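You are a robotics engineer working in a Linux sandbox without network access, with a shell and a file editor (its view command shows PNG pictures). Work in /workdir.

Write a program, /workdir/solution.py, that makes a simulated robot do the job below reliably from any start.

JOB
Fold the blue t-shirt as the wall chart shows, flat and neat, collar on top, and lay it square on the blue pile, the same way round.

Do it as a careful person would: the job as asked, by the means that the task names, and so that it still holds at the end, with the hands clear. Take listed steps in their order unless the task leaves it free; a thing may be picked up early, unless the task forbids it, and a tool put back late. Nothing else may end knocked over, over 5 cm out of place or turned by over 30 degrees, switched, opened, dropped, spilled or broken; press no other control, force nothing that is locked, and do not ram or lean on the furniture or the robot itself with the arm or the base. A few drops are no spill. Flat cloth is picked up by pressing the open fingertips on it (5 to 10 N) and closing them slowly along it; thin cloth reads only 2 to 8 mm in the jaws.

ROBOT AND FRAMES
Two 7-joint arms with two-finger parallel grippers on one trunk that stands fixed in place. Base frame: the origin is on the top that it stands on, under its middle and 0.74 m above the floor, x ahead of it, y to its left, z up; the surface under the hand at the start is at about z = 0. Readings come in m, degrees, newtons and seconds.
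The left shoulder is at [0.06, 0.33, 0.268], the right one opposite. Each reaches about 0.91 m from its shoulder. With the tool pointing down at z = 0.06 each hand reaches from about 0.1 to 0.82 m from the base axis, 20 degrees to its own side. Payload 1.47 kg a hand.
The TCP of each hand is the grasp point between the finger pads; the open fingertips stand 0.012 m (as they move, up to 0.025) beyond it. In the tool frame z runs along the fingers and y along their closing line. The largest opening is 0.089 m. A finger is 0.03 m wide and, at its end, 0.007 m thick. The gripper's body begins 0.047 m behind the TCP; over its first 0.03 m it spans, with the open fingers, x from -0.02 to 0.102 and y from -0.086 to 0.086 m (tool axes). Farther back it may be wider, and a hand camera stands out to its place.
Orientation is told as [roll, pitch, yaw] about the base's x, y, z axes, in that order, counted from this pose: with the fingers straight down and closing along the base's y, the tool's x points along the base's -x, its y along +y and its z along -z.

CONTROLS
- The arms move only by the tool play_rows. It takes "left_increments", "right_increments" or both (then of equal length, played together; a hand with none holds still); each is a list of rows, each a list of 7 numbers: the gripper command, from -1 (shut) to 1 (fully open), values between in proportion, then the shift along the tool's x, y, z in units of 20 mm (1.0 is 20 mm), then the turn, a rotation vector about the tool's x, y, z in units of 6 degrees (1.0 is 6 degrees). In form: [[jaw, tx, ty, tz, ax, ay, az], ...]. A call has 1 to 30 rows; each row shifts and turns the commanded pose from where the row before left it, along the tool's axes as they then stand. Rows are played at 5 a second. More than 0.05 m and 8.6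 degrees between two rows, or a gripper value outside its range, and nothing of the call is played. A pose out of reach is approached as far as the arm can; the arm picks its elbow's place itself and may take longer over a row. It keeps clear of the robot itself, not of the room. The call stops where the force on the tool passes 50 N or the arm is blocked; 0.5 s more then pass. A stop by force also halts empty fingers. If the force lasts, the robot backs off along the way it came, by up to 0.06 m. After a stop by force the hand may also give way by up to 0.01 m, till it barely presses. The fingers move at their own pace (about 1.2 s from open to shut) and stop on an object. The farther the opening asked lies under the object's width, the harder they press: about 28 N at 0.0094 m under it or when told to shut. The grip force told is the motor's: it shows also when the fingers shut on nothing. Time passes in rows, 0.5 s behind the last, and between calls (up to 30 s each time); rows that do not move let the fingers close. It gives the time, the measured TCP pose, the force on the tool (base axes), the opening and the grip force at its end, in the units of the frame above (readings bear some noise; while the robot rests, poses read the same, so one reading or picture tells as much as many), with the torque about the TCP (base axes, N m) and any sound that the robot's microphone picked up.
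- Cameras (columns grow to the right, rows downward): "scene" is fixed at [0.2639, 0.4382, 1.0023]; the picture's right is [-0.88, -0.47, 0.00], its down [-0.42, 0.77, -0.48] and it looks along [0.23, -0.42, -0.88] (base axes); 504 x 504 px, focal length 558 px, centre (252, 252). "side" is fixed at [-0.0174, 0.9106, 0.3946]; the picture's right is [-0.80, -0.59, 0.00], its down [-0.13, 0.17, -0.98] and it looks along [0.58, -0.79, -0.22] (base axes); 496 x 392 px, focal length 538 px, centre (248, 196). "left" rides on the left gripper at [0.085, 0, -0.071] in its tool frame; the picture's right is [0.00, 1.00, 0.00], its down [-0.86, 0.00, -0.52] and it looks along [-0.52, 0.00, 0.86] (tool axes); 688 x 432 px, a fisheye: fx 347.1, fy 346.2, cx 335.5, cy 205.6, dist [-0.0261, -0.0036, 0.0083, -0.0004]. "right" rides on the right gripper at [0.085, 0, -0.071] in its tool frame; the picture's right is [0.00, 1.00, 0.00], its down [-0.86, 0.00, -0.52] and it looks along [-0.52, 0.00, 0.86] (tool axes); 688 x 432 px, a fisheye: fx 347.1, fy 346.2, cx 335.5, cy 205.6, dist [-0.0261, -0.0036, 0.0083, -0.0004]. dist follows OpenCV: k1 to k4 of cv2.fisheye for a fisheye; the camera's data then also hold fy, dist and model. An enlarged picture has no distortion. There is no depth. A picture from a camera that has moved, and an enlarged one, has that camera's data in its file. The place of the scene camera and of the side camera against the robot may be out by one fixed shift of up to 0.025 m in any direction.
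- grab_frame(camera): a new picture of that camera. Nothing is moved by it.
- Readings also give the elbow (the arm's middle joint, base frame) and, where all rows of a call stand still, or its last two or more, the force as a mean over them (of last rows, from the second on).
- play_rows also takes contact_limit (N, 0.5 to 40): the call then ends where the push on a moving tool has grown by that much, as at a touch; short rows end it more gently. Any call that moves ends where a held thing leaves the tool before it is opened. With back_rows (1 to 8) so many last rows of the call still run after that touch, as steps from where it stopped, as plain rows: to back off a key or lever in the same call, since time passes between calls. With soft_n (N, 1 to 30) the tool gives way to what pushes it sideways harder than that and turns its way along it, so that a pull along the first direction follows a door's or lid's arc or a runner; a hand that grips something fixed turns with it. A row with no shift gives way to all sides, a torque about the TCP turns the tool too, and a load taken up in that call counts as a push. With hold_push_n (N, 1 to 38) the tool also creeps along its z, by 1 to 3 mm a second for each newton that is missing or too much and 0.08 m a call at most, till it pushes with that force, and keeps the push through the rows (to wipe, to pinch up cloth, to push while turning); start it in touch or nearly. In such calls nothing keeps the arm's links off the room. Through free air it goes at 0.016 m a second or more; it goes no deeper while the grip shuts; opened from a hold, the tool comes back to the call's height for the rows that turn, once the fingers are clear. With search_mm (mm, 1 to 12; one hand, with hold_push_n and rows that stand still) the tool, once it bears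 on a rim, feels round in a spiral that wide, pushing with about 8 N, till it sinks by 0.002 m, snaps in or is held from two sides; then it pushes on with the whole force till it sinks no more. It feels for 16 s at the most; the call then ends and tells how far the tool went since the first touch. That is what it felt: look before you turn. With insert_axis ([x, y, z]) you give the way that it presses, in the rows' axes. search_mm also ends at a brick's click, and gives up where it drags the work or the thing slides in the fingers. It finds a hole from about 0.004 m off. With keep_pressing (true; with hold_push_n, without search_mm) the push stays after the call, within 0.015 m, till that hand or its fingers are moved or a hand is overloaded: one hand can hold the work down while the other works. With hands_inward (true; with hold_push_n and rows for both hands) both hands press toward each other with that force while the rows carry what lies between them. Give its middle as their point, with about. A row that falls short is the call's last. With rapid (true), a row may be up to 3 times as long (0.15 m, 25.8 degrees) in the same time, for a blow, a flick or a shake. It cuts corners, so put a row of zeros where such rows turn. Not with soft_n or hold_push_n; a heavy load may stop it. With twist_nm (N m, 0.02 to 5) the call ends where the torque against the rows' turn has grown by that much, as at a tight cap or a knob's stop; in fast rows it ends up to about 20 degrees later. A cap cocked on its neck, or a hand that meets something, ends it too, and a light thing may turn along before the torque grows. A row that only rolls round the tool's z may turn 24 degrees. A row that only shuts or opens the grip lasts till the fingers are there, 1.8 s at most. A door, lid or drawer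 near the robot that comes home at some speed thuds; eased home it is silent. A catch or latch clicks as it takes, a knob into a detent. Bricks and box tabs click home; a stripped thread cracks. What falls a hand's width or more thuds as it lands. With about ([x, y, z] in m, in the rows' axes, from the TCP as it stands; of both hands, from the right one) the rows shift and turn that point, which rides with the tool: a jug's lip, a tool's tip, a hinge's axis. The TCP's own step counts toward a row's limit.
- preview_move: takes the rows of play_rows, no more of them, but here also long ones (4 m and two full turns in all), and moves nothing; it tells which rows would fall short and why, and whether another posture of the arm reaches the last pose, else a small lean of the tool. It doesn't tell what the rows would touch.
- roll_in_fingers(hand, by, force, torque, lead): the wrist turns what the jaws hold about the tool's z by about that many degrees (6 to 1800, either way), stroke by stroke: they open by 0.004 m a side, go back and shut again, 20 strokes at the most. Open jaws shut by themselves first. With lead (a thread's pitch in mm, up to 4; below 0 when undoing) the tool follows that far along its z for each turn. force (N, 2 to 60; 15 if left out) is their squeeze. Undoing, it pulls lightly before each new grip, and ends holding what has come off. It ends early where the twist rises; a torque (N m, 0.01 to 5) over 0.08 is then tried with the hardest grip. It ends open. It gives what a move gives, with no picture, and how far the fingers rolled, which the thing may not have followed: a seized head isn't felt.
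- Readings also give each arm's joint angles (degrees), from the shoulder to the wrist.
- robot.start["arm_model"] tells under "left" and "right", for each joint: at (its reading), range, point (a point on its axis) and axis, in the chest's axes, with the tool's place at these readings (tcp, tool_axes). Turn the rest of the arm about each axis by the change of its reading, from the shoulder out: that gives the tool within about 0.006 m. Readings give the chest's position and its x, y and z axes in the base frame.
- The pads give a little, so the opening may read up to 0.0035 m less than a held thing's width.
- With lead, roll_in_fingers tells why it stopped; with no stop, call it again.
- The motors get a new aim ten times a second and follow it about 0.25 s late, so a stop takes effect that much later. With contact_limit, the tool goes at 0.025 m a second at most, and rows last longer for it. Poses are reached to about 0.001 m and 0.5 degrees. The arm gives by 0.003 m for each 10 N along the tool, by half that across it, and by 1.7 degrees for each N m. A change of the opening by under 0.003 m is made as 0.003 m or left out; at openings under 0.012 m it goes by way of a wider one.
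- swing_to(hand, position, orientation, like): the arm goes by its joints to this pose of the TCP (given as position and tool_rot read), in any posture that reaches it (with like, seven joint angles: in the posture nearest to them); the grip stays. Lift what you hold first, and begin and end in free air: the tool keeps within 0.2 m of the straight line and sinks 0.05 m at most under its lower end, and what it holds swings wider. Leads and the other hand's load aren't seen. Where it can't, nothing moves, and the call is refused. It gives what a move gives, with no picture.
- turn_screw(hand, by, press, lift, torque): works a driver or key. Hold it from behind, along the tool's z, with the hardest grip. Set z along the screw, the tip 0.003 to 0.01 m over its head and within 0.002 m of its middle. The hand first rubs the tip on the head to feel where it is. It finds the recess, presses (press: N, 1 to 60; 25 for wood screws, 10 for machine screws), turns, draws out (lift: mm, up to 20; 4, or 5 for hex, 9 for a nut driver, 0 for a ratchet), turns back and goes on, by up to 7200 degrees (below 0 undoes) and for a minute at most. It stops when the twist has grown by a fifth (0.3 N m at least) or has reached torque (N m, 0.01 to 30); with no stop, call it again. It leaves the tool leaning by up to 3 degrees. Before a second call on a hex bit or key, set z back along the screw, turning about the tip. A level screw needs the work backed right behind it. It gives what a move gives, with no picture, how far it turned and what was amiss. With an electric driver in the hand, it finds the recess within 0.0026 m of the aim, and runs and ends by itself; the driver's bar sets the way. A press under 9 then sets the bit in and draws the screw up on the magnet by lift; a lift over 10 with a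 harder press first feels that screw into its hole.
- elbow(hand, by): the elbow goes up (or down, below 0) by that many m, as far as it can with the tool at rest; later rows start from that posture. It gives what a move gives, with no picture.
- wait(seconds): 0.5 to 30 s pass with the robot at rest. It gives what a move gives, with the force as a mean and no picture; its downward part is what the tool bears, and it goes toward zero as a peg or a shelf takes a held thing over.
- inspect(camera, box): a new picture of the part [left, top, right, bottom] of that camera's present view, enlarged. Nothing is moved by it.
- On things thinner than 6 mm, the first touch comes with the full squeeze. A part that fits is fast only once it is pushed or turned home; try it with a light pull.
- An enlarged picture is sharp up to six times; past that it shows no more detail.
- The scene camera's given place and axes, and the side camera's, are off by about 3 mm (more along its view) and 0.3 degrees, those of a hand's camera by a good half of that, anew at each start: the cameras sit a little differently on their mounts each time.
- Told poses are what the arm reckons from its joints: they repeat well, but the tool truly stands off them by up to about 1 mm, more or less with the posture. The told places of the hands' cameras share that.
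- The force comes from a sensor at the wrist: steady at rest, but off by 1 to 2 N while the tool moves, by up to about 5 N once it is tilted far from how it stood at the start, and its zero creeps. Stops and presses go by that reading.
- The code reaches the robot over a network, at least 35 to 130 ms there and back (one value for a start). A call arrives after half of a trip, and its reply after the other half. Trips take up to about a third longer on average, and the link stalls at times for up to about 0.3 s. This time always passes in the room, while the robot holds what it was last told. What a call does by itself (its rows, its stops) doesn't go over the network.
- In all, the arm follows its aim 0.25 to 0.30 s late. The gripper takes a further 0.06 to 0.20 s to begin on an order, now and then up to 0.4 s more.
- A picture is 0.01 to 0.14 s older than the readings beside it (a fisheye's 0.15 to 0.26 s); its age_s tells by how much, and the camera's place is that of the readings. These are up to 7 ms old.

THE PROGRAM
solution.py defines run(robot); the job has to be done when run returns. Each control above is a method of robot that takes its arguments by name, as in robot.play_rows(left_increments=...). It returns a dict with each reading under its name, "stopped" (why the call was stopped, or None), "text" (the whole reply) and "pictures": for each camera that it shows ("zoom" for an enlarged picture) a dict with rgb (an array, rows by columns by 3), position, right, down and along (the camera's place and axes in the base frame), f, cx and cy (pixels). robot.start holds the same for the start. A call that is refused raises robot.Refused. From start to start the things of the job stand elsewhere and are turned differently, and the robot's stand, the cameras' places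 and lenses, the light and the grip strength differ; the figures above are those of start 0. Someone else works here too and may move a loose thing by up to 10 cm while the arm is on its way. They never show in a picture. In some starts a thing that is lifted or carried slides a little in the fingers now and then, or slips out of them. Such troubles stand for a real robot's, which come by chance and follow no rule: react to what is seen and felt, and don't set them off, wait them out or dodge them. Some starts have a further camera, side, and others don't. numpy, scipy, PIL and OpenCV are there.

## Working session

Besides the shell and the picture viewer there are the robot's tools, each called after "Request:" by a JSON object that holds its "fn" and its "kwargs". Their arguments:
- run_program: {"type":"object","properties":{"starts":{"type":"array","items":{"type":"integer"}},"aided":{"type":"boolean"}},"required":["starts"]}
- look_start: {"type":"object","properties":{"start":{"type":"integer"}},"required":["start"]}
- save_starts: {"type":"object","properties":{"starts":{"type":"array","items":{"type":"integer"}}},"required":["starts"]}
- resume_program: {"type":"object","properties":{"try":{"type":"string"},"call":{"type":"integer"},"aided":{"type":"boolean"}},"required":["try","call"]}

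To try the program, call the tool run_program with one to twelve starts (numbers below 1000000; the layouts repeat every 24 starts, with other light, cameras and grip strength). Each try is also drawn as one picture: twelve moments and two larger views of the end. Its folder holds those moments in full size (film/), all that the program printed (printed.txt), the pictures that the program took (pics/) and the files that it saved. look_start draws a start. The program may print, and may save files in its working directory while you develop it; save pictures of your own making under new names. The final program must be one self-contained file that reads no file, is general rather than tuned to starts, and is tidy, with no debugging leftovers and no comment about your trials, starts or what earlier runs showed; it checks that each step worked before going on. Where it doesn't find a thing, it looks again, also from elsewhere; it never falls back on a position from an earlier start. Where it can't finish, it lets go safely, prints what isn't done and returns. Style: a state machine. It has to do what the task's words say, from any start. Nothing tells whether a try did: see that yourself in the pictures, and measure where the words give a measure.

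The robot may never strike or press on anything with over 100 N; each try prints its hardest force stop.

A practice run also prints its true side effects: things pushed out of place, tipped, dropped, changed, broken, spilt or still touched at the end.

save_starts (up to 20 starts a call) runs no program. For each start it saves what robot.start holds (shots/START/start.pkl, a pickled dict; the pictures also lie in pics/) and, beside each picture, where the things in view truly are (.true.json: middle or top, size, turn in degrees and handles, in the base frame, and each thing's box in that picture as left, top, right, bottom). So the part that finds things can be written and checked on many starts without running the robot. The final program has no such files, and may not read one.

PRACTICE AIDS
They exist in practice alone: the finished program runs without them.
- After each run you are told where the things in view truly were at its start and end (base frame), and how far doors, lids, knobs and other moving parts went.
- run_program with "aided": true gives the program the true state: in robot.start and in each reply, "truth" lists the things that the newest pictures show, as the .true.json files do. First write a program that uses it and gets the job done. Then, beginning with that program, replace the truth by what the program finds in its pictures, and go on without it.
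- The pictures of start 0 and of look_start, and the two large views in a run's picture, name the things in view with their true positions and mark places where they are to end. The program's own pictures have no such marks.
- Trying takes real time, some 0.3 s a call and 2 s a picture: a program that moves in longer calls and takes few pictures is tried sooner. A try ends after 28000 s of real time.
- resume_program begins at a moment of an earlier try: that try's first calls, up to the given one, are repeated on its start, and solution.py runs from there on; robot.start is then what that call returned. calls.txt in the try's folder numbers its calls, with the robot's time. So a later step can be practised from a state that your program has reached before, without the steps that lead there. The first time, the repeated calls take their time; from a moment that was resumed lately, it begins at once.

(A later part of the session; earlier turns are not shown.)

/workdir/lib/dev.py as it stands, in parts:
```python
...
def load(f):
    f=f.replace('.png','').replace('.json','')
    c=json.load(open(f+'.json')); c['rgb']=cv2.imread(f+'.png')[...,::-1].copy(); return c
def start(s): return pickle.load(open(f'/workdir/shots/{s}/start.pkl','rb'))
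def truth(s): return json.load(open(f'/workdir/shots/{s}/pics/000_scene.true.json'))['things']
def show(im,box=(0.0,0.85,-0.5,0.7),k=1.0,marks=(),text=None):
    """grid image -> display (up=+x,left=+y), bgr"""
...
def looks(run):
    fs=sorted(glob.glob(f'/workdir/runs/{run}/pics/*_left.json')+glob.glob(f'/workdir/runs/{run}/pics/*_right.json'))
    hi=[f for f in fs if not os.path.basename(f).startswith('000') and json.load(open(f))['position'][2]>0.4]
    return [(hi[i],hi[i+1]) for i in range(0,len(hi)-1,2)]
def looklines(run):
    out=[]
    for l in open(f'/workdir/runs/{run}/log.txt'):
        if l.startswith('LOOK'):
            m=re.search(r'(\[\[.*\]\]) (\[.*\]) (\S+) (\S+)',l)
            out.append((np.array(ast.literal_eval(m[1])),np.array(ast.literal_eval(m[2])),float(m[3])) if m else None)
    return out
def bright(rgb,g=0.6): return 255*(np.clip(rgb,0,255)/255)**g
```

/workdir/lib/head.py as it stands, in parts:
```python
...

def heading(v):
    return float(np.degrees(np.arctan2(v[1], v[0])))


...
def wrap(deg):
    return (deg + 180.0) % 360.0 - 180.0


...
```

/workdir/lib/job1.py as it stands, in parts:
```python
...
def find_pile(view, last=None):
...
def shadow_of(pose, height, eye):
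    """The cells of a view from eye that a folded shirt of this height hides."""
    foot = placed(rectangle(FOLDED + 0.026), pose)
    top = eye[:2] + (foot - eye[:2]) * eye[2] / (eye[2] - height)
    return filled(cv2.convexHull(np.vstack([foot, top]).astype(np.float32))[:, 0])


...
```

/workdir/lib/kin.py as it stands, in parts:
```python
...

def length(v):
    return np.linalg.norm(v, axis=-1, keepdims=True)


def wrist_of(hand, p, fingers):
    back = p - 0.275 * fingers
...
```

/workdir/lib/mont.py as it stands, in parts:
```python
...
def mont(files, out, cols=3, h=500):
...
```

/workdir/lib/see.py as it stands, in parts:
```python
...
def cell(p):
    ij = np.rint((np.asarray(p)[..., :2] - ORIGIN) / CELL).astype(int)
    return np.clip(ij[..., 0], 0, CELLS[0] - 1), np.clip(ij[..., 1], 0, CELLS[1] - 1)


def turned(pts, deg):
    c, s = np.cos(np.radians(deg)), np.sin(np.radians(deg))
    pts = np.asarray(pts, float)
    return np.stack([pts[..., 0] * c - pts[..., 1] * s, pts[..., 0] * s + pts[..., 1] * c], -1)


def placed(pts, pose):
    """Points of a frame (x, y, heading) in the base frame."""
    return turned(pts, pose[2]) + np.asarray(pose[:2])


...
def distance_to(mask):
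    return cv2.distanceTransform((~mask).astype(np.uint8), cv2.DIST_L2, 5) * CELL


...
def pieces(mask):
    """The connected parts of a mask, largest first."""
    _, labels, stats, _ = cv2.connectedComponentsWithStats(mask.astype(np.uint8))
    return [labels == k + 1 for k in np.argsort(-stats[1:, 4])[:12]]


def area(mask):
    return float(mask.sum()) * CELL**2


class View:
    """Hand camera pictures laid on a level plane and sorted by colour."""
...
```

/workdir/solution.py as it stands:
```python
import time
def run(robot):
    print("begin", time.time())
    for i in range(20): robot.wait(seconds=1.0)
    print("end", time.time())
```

View /workdir/v/a.png

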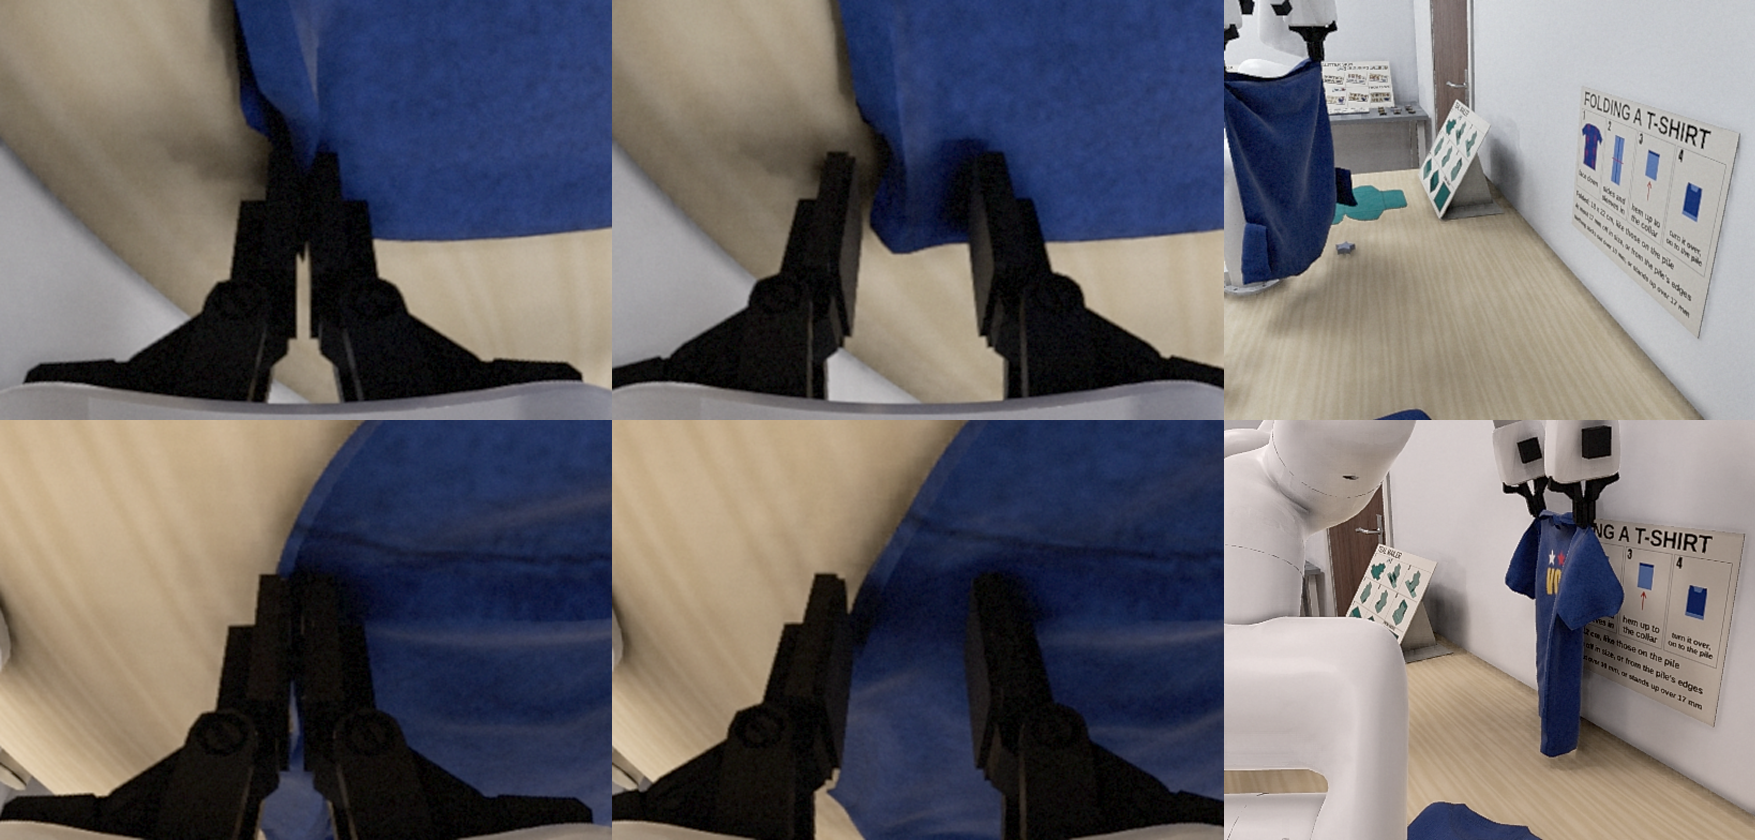

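```bash
cd /workdir; cat > lib/shirt.py <<'EOF'


FLIP = np.array([1, -1])
LENGTH, BODY = 0.436, 0.157
FOLDED = np.array([0.226, 0.185])
HEM, ARMPIT, CUFF, SLEEVE, SEAM = np.array([(0, BODY), (0.255, 0.16), (0.243, 0.196), (0.321, 0.246), (0.393, 0.139)])
HALF = np.array([(0, 0), HEM, ARMPIT, CUFF, SLEEVE, (0.36, 0.195), SEAM, (0.422, 0.066), (LENGTH, 0.052), (0.425, 0.03), (0.421, 0)])
WHOLE = np.vstack([HALF[::-1] * FLIP, HALF[1:]])
WORD = np.array([0.282, 0.0])


def resample(pts, step, closed=False):
    pts = np.vstack([pts, pts[:1]]) if closed else np.asarray(pts)
    s = np.r_[0, np.cumsum(np.linalg.norm(np.diff(pts, axis=0), axis=1))]
    t = np.linspace(0, s[-1], int(s[-1] / step) + 1, endpoint=not closed)
    return np.stack([np.interp(t, s, pts[:, k]) for k in (0, 1)], -1)


def normals(pts, span):
    """Outward normals of a closed rim that runs anticlockwise."""
    d = np.roll(pts, -span, 0) - np.roll(pts, span, 0)
    return turned(d / (length(d) + 1e-12), -90)


def filled(polygon):
    mask = np.zeros(CELLS, np.uint8)
    cv2.fillPoly(mask, [np.rint((np.asarray(polygon) - ORIGIN) / CELL).astype(np.int32)[:, ::-1]], 1)
    return mask > 0


def rectangle(size):
    return np.array([(-1, -1), (1, -1), (1, 1), (-1, 1)]) * np.asarray(size) / 2


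class Pattern:
    """The rim of a flat shape, in its own frame."""

    def __init__(self, polygon):
        self.polygon = np.asarray(polygon, float)[::-1] if cv2.contourArea(np.float32(polygon), True) < 0 else np.asarray(polygon, float)
        self.pts = resample(self.polygon, 0.008, closed=True)
        self.normal = normals(self.pts, 1)
        self.outside = distance_to(filled(self.polygon + [0.2, 0.1]))

    def beyond(self, pts):
        return self.outside[cell(pts + [0.2, 0.1])]


class Outline:
    """The rim of a patch of cloth, and fits of patterns to it."""

    def __init__(self, mask):
        self.mask = mask
        rim = max(cv2.findContours(mask.astype(np.uint8), cv2.RETR_EXTERNAL, cv2.CHAIN_APPROX_NONE)[0], key=len)[:, 0, ::-1]
        rim = ndimage.gaussian_filter1d(rim * CELL + ORIGIN, 1.0, axis=0, mode="wrap")
        if cv2.contourArea(np.float32(rim), True) < 0:
            rim = rim[::-1]
        self.pts = resample(rim, CELL, closed=True)
        self.normal = normals(self.pts, 4)
        self.pts += self.normal * CELL / 2
        index = np.full(CELLS, -1)
        index[cell(self.pts)] = np.arange(len(self.pts))
        self.nearest = index[tuple(ndimage.distance_transform_edt(index < 0, return_distances=False, return_indices=True))]
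        self.area = area(mask)
        self.middle = GRID[mask].mean(0)
        self.inside = GRID[::8, ::8][mask[::8, ::8]]

    def gaps(self, pts, nrm):
        k = self.nearest[cell(pts)]
        return k, np.linalg.norm(self.pts[k] - pts, axis=-1), np.sum(self.normal[k] * nrm, -1)

    def match(self, pattern, poses, slack=0.009):
        """How well each point of a pattern's rim lies on this rim, from 0 to 1."""
        poses = np.asarray(poses)[..., None, :]
        _, d, agree = self.gaps(turned(pattern.pts, poses[..., 2]) + poses[..., :2], turned(pattern.normal, poses[..., 2]))
        return np.clip((agree - 0.6) / 0.3, 0, 1) / (1 + (d / slack) ** 3)

    def score(self, pattern, poses, slack=0.009):
        poses = np.asarray(poses)
        spill = pattern.beyond(turned(self.inside - poses[..., None, :2], -poses[..., 2:]))
        return self.match(pattern, poses, slack).mean(-1) - np.minimum(spill / 0.03, 1).mean(-1)

    def settle(self, pattern, pose, part=slice(None)):
        """Slide a pattern, or a part of it, from pose onto the rim."""
        pose = np.array(pose, float)
        for reach in (0.025, 0.02, 0.015, 0.012, 0.01, 0.01):
            p, n = placed(pattern.pts[part], pose), turned(pattern.normal[part], pose[2])
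            k, d, agree = self.gaps(p, n)
            w = (agree > 0.75) / (1 + (d / reach) ** 2) ** 2
            mid = p.mean(0)
            J = np.column_stack([n, np.sum(turned(p - mid, 90) * n, 1)])
            x = np.linalg.solve(J.T @ (J * w[:, None]) + np.diag([0.1, 0.1, 0.001]), J.T @ (w * np.sum((self.pts[k] - p) * n, 1)))
            pose = np.array([*(mid + turned(pose[:2] - mid, np.degrees(x[2])) + x[:2]), wrap(pose[2] + np.degrees(x[2]))])
        return pose

    def find(self, pattern):
        """Fits of a pattern anywhere on the rim, as score and pose, the best first."""
        p, n = self.pts[::5], self.normal[::5]
        a, m = pattern.pts[::9], pattern.normal[::9]
        turn = np.degrees(np.arctan2(n[:, 1], n[:, 0])[:, None] - np.arctan2(m[:, 1], m[:, 0])).ravel()
        poses = np.c_[np.repeat(p, len(a), 0) - turned(np.tile(a, (len(p), 1)), turn), turn]
        poses = poses[pattern.beyond(turned(self.middle - poses[:, :2], -poses[:, 2])) == 0]
        poses = poses[np.argsort(-self.score(pattern, poses, 0.016))]
        fits = []
        while len(poses) and len(fits) < 10:
            pose = self.settle(pattern, poses[0])
            fits.append((float(self.score(pattern, pose)), pose))
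            poses = poses[(np.abs(wrap(poses[:, 2] - poses[0, 2])) > 12) | (length(poses[:, :2] - poses[0, :2])[:, 0] > 0.05)]
        return sorted(fits, key=lambda fit: -fit[0])


SHIRT = Pattern(WHOLE[1:])
EOF
python3 - <<'EOF'
import re
s=open('/workdir/lib/kin.py').read()
s=s.replace('''def length(v):
    return np.linalg.norm(v, axis=-1, keepdims=True)


''','')
open('/workdir/lib/kin.py','w').write(s)
s=open('/workdir/lib/head.py').read()
s=s.replace('''def heading(v):''','''def length(v):
    return np.linalg.norm(v, axis=-1, keepdims=True)


def heading(v):''')
open('/workdir/lib/head.py','w').write(s)
EOF
cat > t4.py <<'EOF'
from lib.dev import *
exec(open('lib/job1.py').read().split('class Job')[0])
data=[]
for s in (3,18,12,13,23,9,17,7,14,5):
    run=f'008_start{s}'; pile=None
    for n,(pair,T) in enumerate(zip(looks(run),looklines(run))):
        pics=[load(f) for f in pair]; v=View(pics); pile=find_pile(View(pics,0.036),pile)
        hid=shadow_of(pile,0.04,np.array(pics[0]['position']))
        m=max(pieces(ndimage.binary_opening(v.cloth&~hid)),key=lambda p:p[cell(np.vstack([T[0],T[1]]))].sum()+area(p))
        data.append(dict(run=run,n=n,mask=m,rgb=v.rgb.astype(np.uint8),gold=v.gold&m,red=v.red&m,T=T))
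pickle.dump(data,open('v/data8.pkl','wb'))
EOF
python3 t4.py
cat > t5.py <<'EOF'
from lib.dev import *
data=pickle.load(open('v/data8.pkl','rb'))
ims=[]
t=time.time()
for d in data:
    o=Outline(d['mask'])
    if o.area<0.055: continue
    fits=o.find(SHIRT); sc,pose=fits[0]
    other=[f[0] for f in fits if abs(wrap(f[1][2]-pose[2]))>25][:1]
    m=o.match(SHIRT,pose); P=placed(SHIRT.pts,pose); T=d['T']
    c=o.middle
    ims.append(show(bright(d['rgb']),box=(max(c[0]-0.3,0),max(c[0]-0.3,0)+0.6,c[1]-0.3,c[1]+0.3),k=0.9,marks=[(P[m>.5],(0,255,0)),(P[m<=.5],(0,0,255)),(T[1],(0,255,255)),(T[0][0],(0,0,255)),(T[0][1],(0,0,255))],text=f"{d['run'][9:]}#{d['n']} a{o.area:.3f} {sc:.2f} {np.round(other,2)}"))
print(time.time()-t,len(ims))
mont(ims,'v/a.png',7,270)
EOF
python3 t5.py
```

```text
2.458353042602539 25
```

View /workdir/v/a.png

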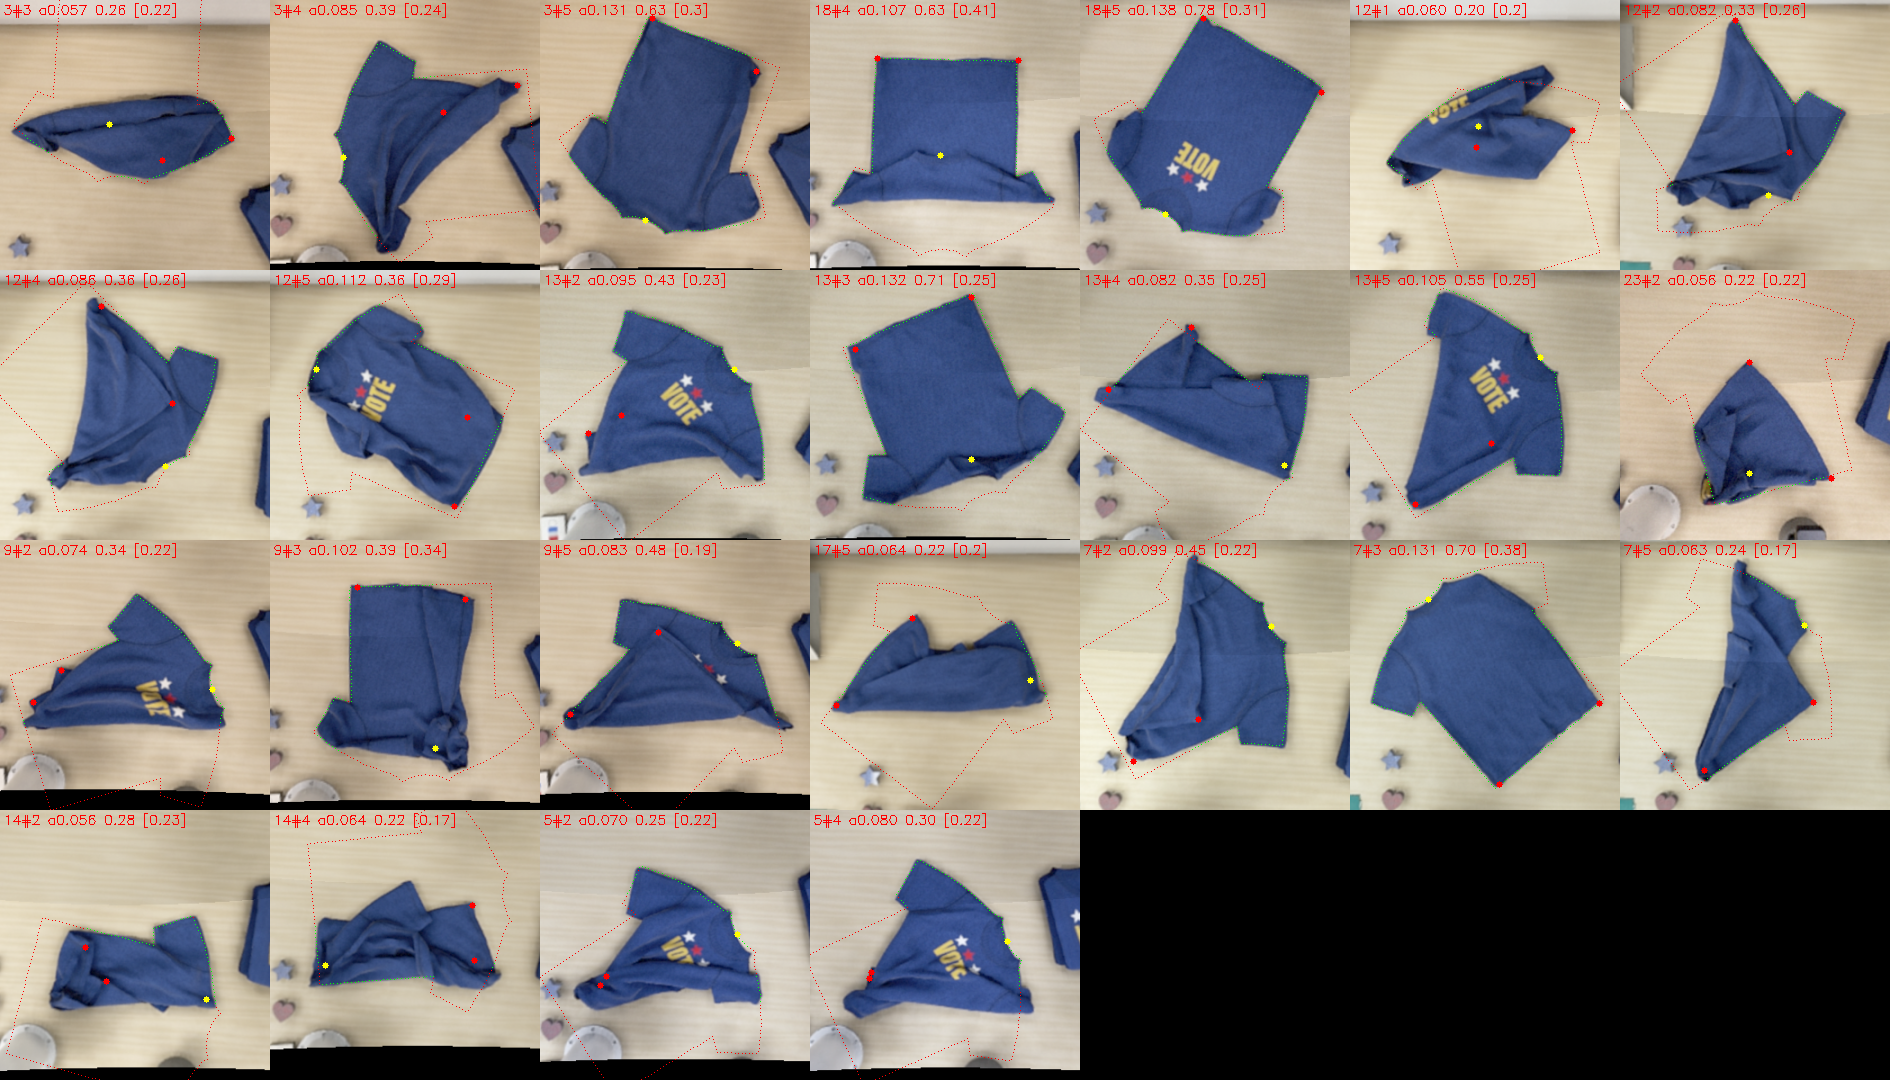

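```bash
cd /workdir; cat lib/mock.py
python3 - <<'EOF'
from lib.dev import *
for s in range(24): print(s, [tuple(t['centre'][:2]) for t in truth(s) if t['name']=='blue t-shirt'], 'side' in start(s)['pictures'], end='; ')
EOF
```

```text
"""kinematic mock: perfect arms, synthetic pictures; scripted shirt shapes"""
import numpy as np, cv2, json, sys, importlib.util
from scipy.spatial.transform import Rotation as Rot
from lib import dev as D
class Mock:
    class Refused(Exception): pass
    def __init__(s, n, shapes):
        s.start=D.start(n); s.start['truth']=D.truth(n); s.shapes=shapes; s.k=-1; s.t=0; s.n=n
        s.p={h:np.array(s.start[h+'_position'],float) for h in D.HANDS}
        s.R={h:Rot.from_euler('xyz',s.start[h+'_tool_rot'],degrees=True).as_matrix()@np.diag([-1.,1,-1]) for h in D.HANDS}
        s.j7={h:s.start[h+'_joint angles'][6] for h in D.HANDS}; s.w={h:.0888 for h in D.HANDS}
        v=D.View(D.survey(n)[:2]); s.bg=v.rgb.copy(); s.bare=np.median(v.rgb[v.bare],0); s.sv=D.survey(n)
        T=[t for t in D.truth(n) if t['name']=='blue t-shirt'][0]; s.heap=D.length(D.GRID-T['centre'][:2])[...,0]<0.135
        s.dropped=[]
    def tw(s,h):
        R=s.R[h]; lean=D.unit(R[:2,2])*np.degrees(np.arctan2(np.hypot(*R[:2,2]),-R[2,2])); return D.heading(D.leaned(R[:,0],-lean))-D.heading(s.p[h]-0.25*R[:,2]-D.SHOULDER[h])
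    def rep(s):
        r={'time':s.t,'stopped':None,'text':''}
        for h in D.HANDS:
            r[h+'_position']=s.p[h].tolist(); r[h+'_tool_rot']=Rot.from_matrix(s.R[h]@np.diag([-1.,1,-1])).as_euler('xyz',degrees=True).tolist()
            r[h+'_opening']=max(s.w[h],.003); r[h+'_joint angles']=[0,0,0,0,0,0,s.j7[h]]; r[h+'_wrist_force']=[0,0,0]
        return r
    def play_rows(s,**kw):
        n=set(); opened=[]
        for h in D.HANDS:
            rows=kw.get(h+'_increments')
            if rows is None: continue
            json.dumps(rows); n.add(len(rows)); assert 1<=len(rows)<=30
            for r in rows:
                r=np.array(r); assert -1<=r[0]<=1 and np.linalg.norm(r[1:4])*.02<=.05,r
                assert np.linalg.norm(r[4:])*6<=(24 if not r[1:6].any() else 8.6),r
                a=s.tw(h); s.p[h]=s.p[h]+s.R[h]@r[1:4]*.02; s.R[h]=s.R[h]@Rot.from_rotvec(r[4:]*6,degrees=True).as_matrix()
                s.j7[h]+=D.SIDE[h]*D.wrap(s.tw(h)-a)
                if abs(s.j7[h])>175: print('J7',h,round(s.j7[h]),s.t)
                w=(r[0]+1)/2*.0888
                if s.w[h]<.001<w: opened.append(h)
                s.w[h]=w
        assert len(n)==1; s.t+=n.pop()*.2+.6
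        if opened: s.k+=1; s.dropped=[s.p[h][:2].copy() for h in opened]
        return s.rep()
    def swing_to(s,**kw): return s.rep()
    def grab_frame(s,camera):
        if camera=='side': raise s.Refused()
        h=camera; c=dict(s.sv[0]); R=s.R[h]; c.update(position=s.p[h]+R@[.085,0,-.071],right=R@[0,1,0],down=R@[-.856,0,-.517],along=R@[-.517,0,.856])
        top=s.bg.copy()
        if s.k>=0:
            top[s.heap]=s.bare; top[D.filled(s.shapes(s))]=(25,35,90)
        u,v=np.meshgrid(np.arange(688.),np.arange(432.)); x=(u-c['cx'])/c['f']; y=(v-c['cy'])/c['fy']; rd=np.hypot(x,y); th=rd.copy()
        for _ in range(4): th=rd/np.polyval([*c['dist'][::-1],1],th**2)
        d=np.stack([x*np.sin(th)/(rd+1e-9),y*np.sin(th)/(rd+1e-9),np.cos(th)],-1)@np.array([c['right'],c['down'],c['along']])
        P=c['position']+d*(-c['position'][2]/np.minimum(d[...,2:],-1e-3)); ij=((P[...,:2]-D.ORIGIN)/D.CELL).astype(np.float32)
        c['rgb']=cv2.remap(top.astype(np.uint8),ij[...,1],ij[...,0],cv2.INTER_LINEAR)
        return dict(s.rep(),pictures={h:c})
def program():
    spec=importlib.util.spec_from_file_location('sol','/workdir/solution.py'); m=importlib.util.module_from_spec(spec); spec.loader.exec_module(m); return m
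0 [(0.367, 0.143)] True; 1 [(0.223, 0.091)] True; 2 [(0.26, 0.074)] True; 3 [(0.43, 0.158)] True; 4 [(0.335, 0.138)] True; 5 [(0.425, 0.044)] True; 6 [(0.451, 0.229)] True; 7 [(0.415, 0.044)] True; 8 [(0.342, 0.313)] True; 9 [(0.415, 0.069)] True; 10 [(0.415, 0.168)] True; 11 [(0.244, 0.118)] True; 12 [(0.391, 0.065)] True; 13 [(0.408, 0.038)] True; 14 [(0.479, 0.136)] True; 15 [(0.463, 0.218)] True; 16 [(0.215, 0.015)] True; 17 [(0.374, 0.101)] True; 18 [(0.477, 0.055)] True; 19 [(0.448, 0.094)] True; 20 [(0.418, 0.215)] True; 21 [(0.393, 0.111)] True; 22 [(0.35, 0.035)] True; 23 [(0.318, 0.134)] True; 
```

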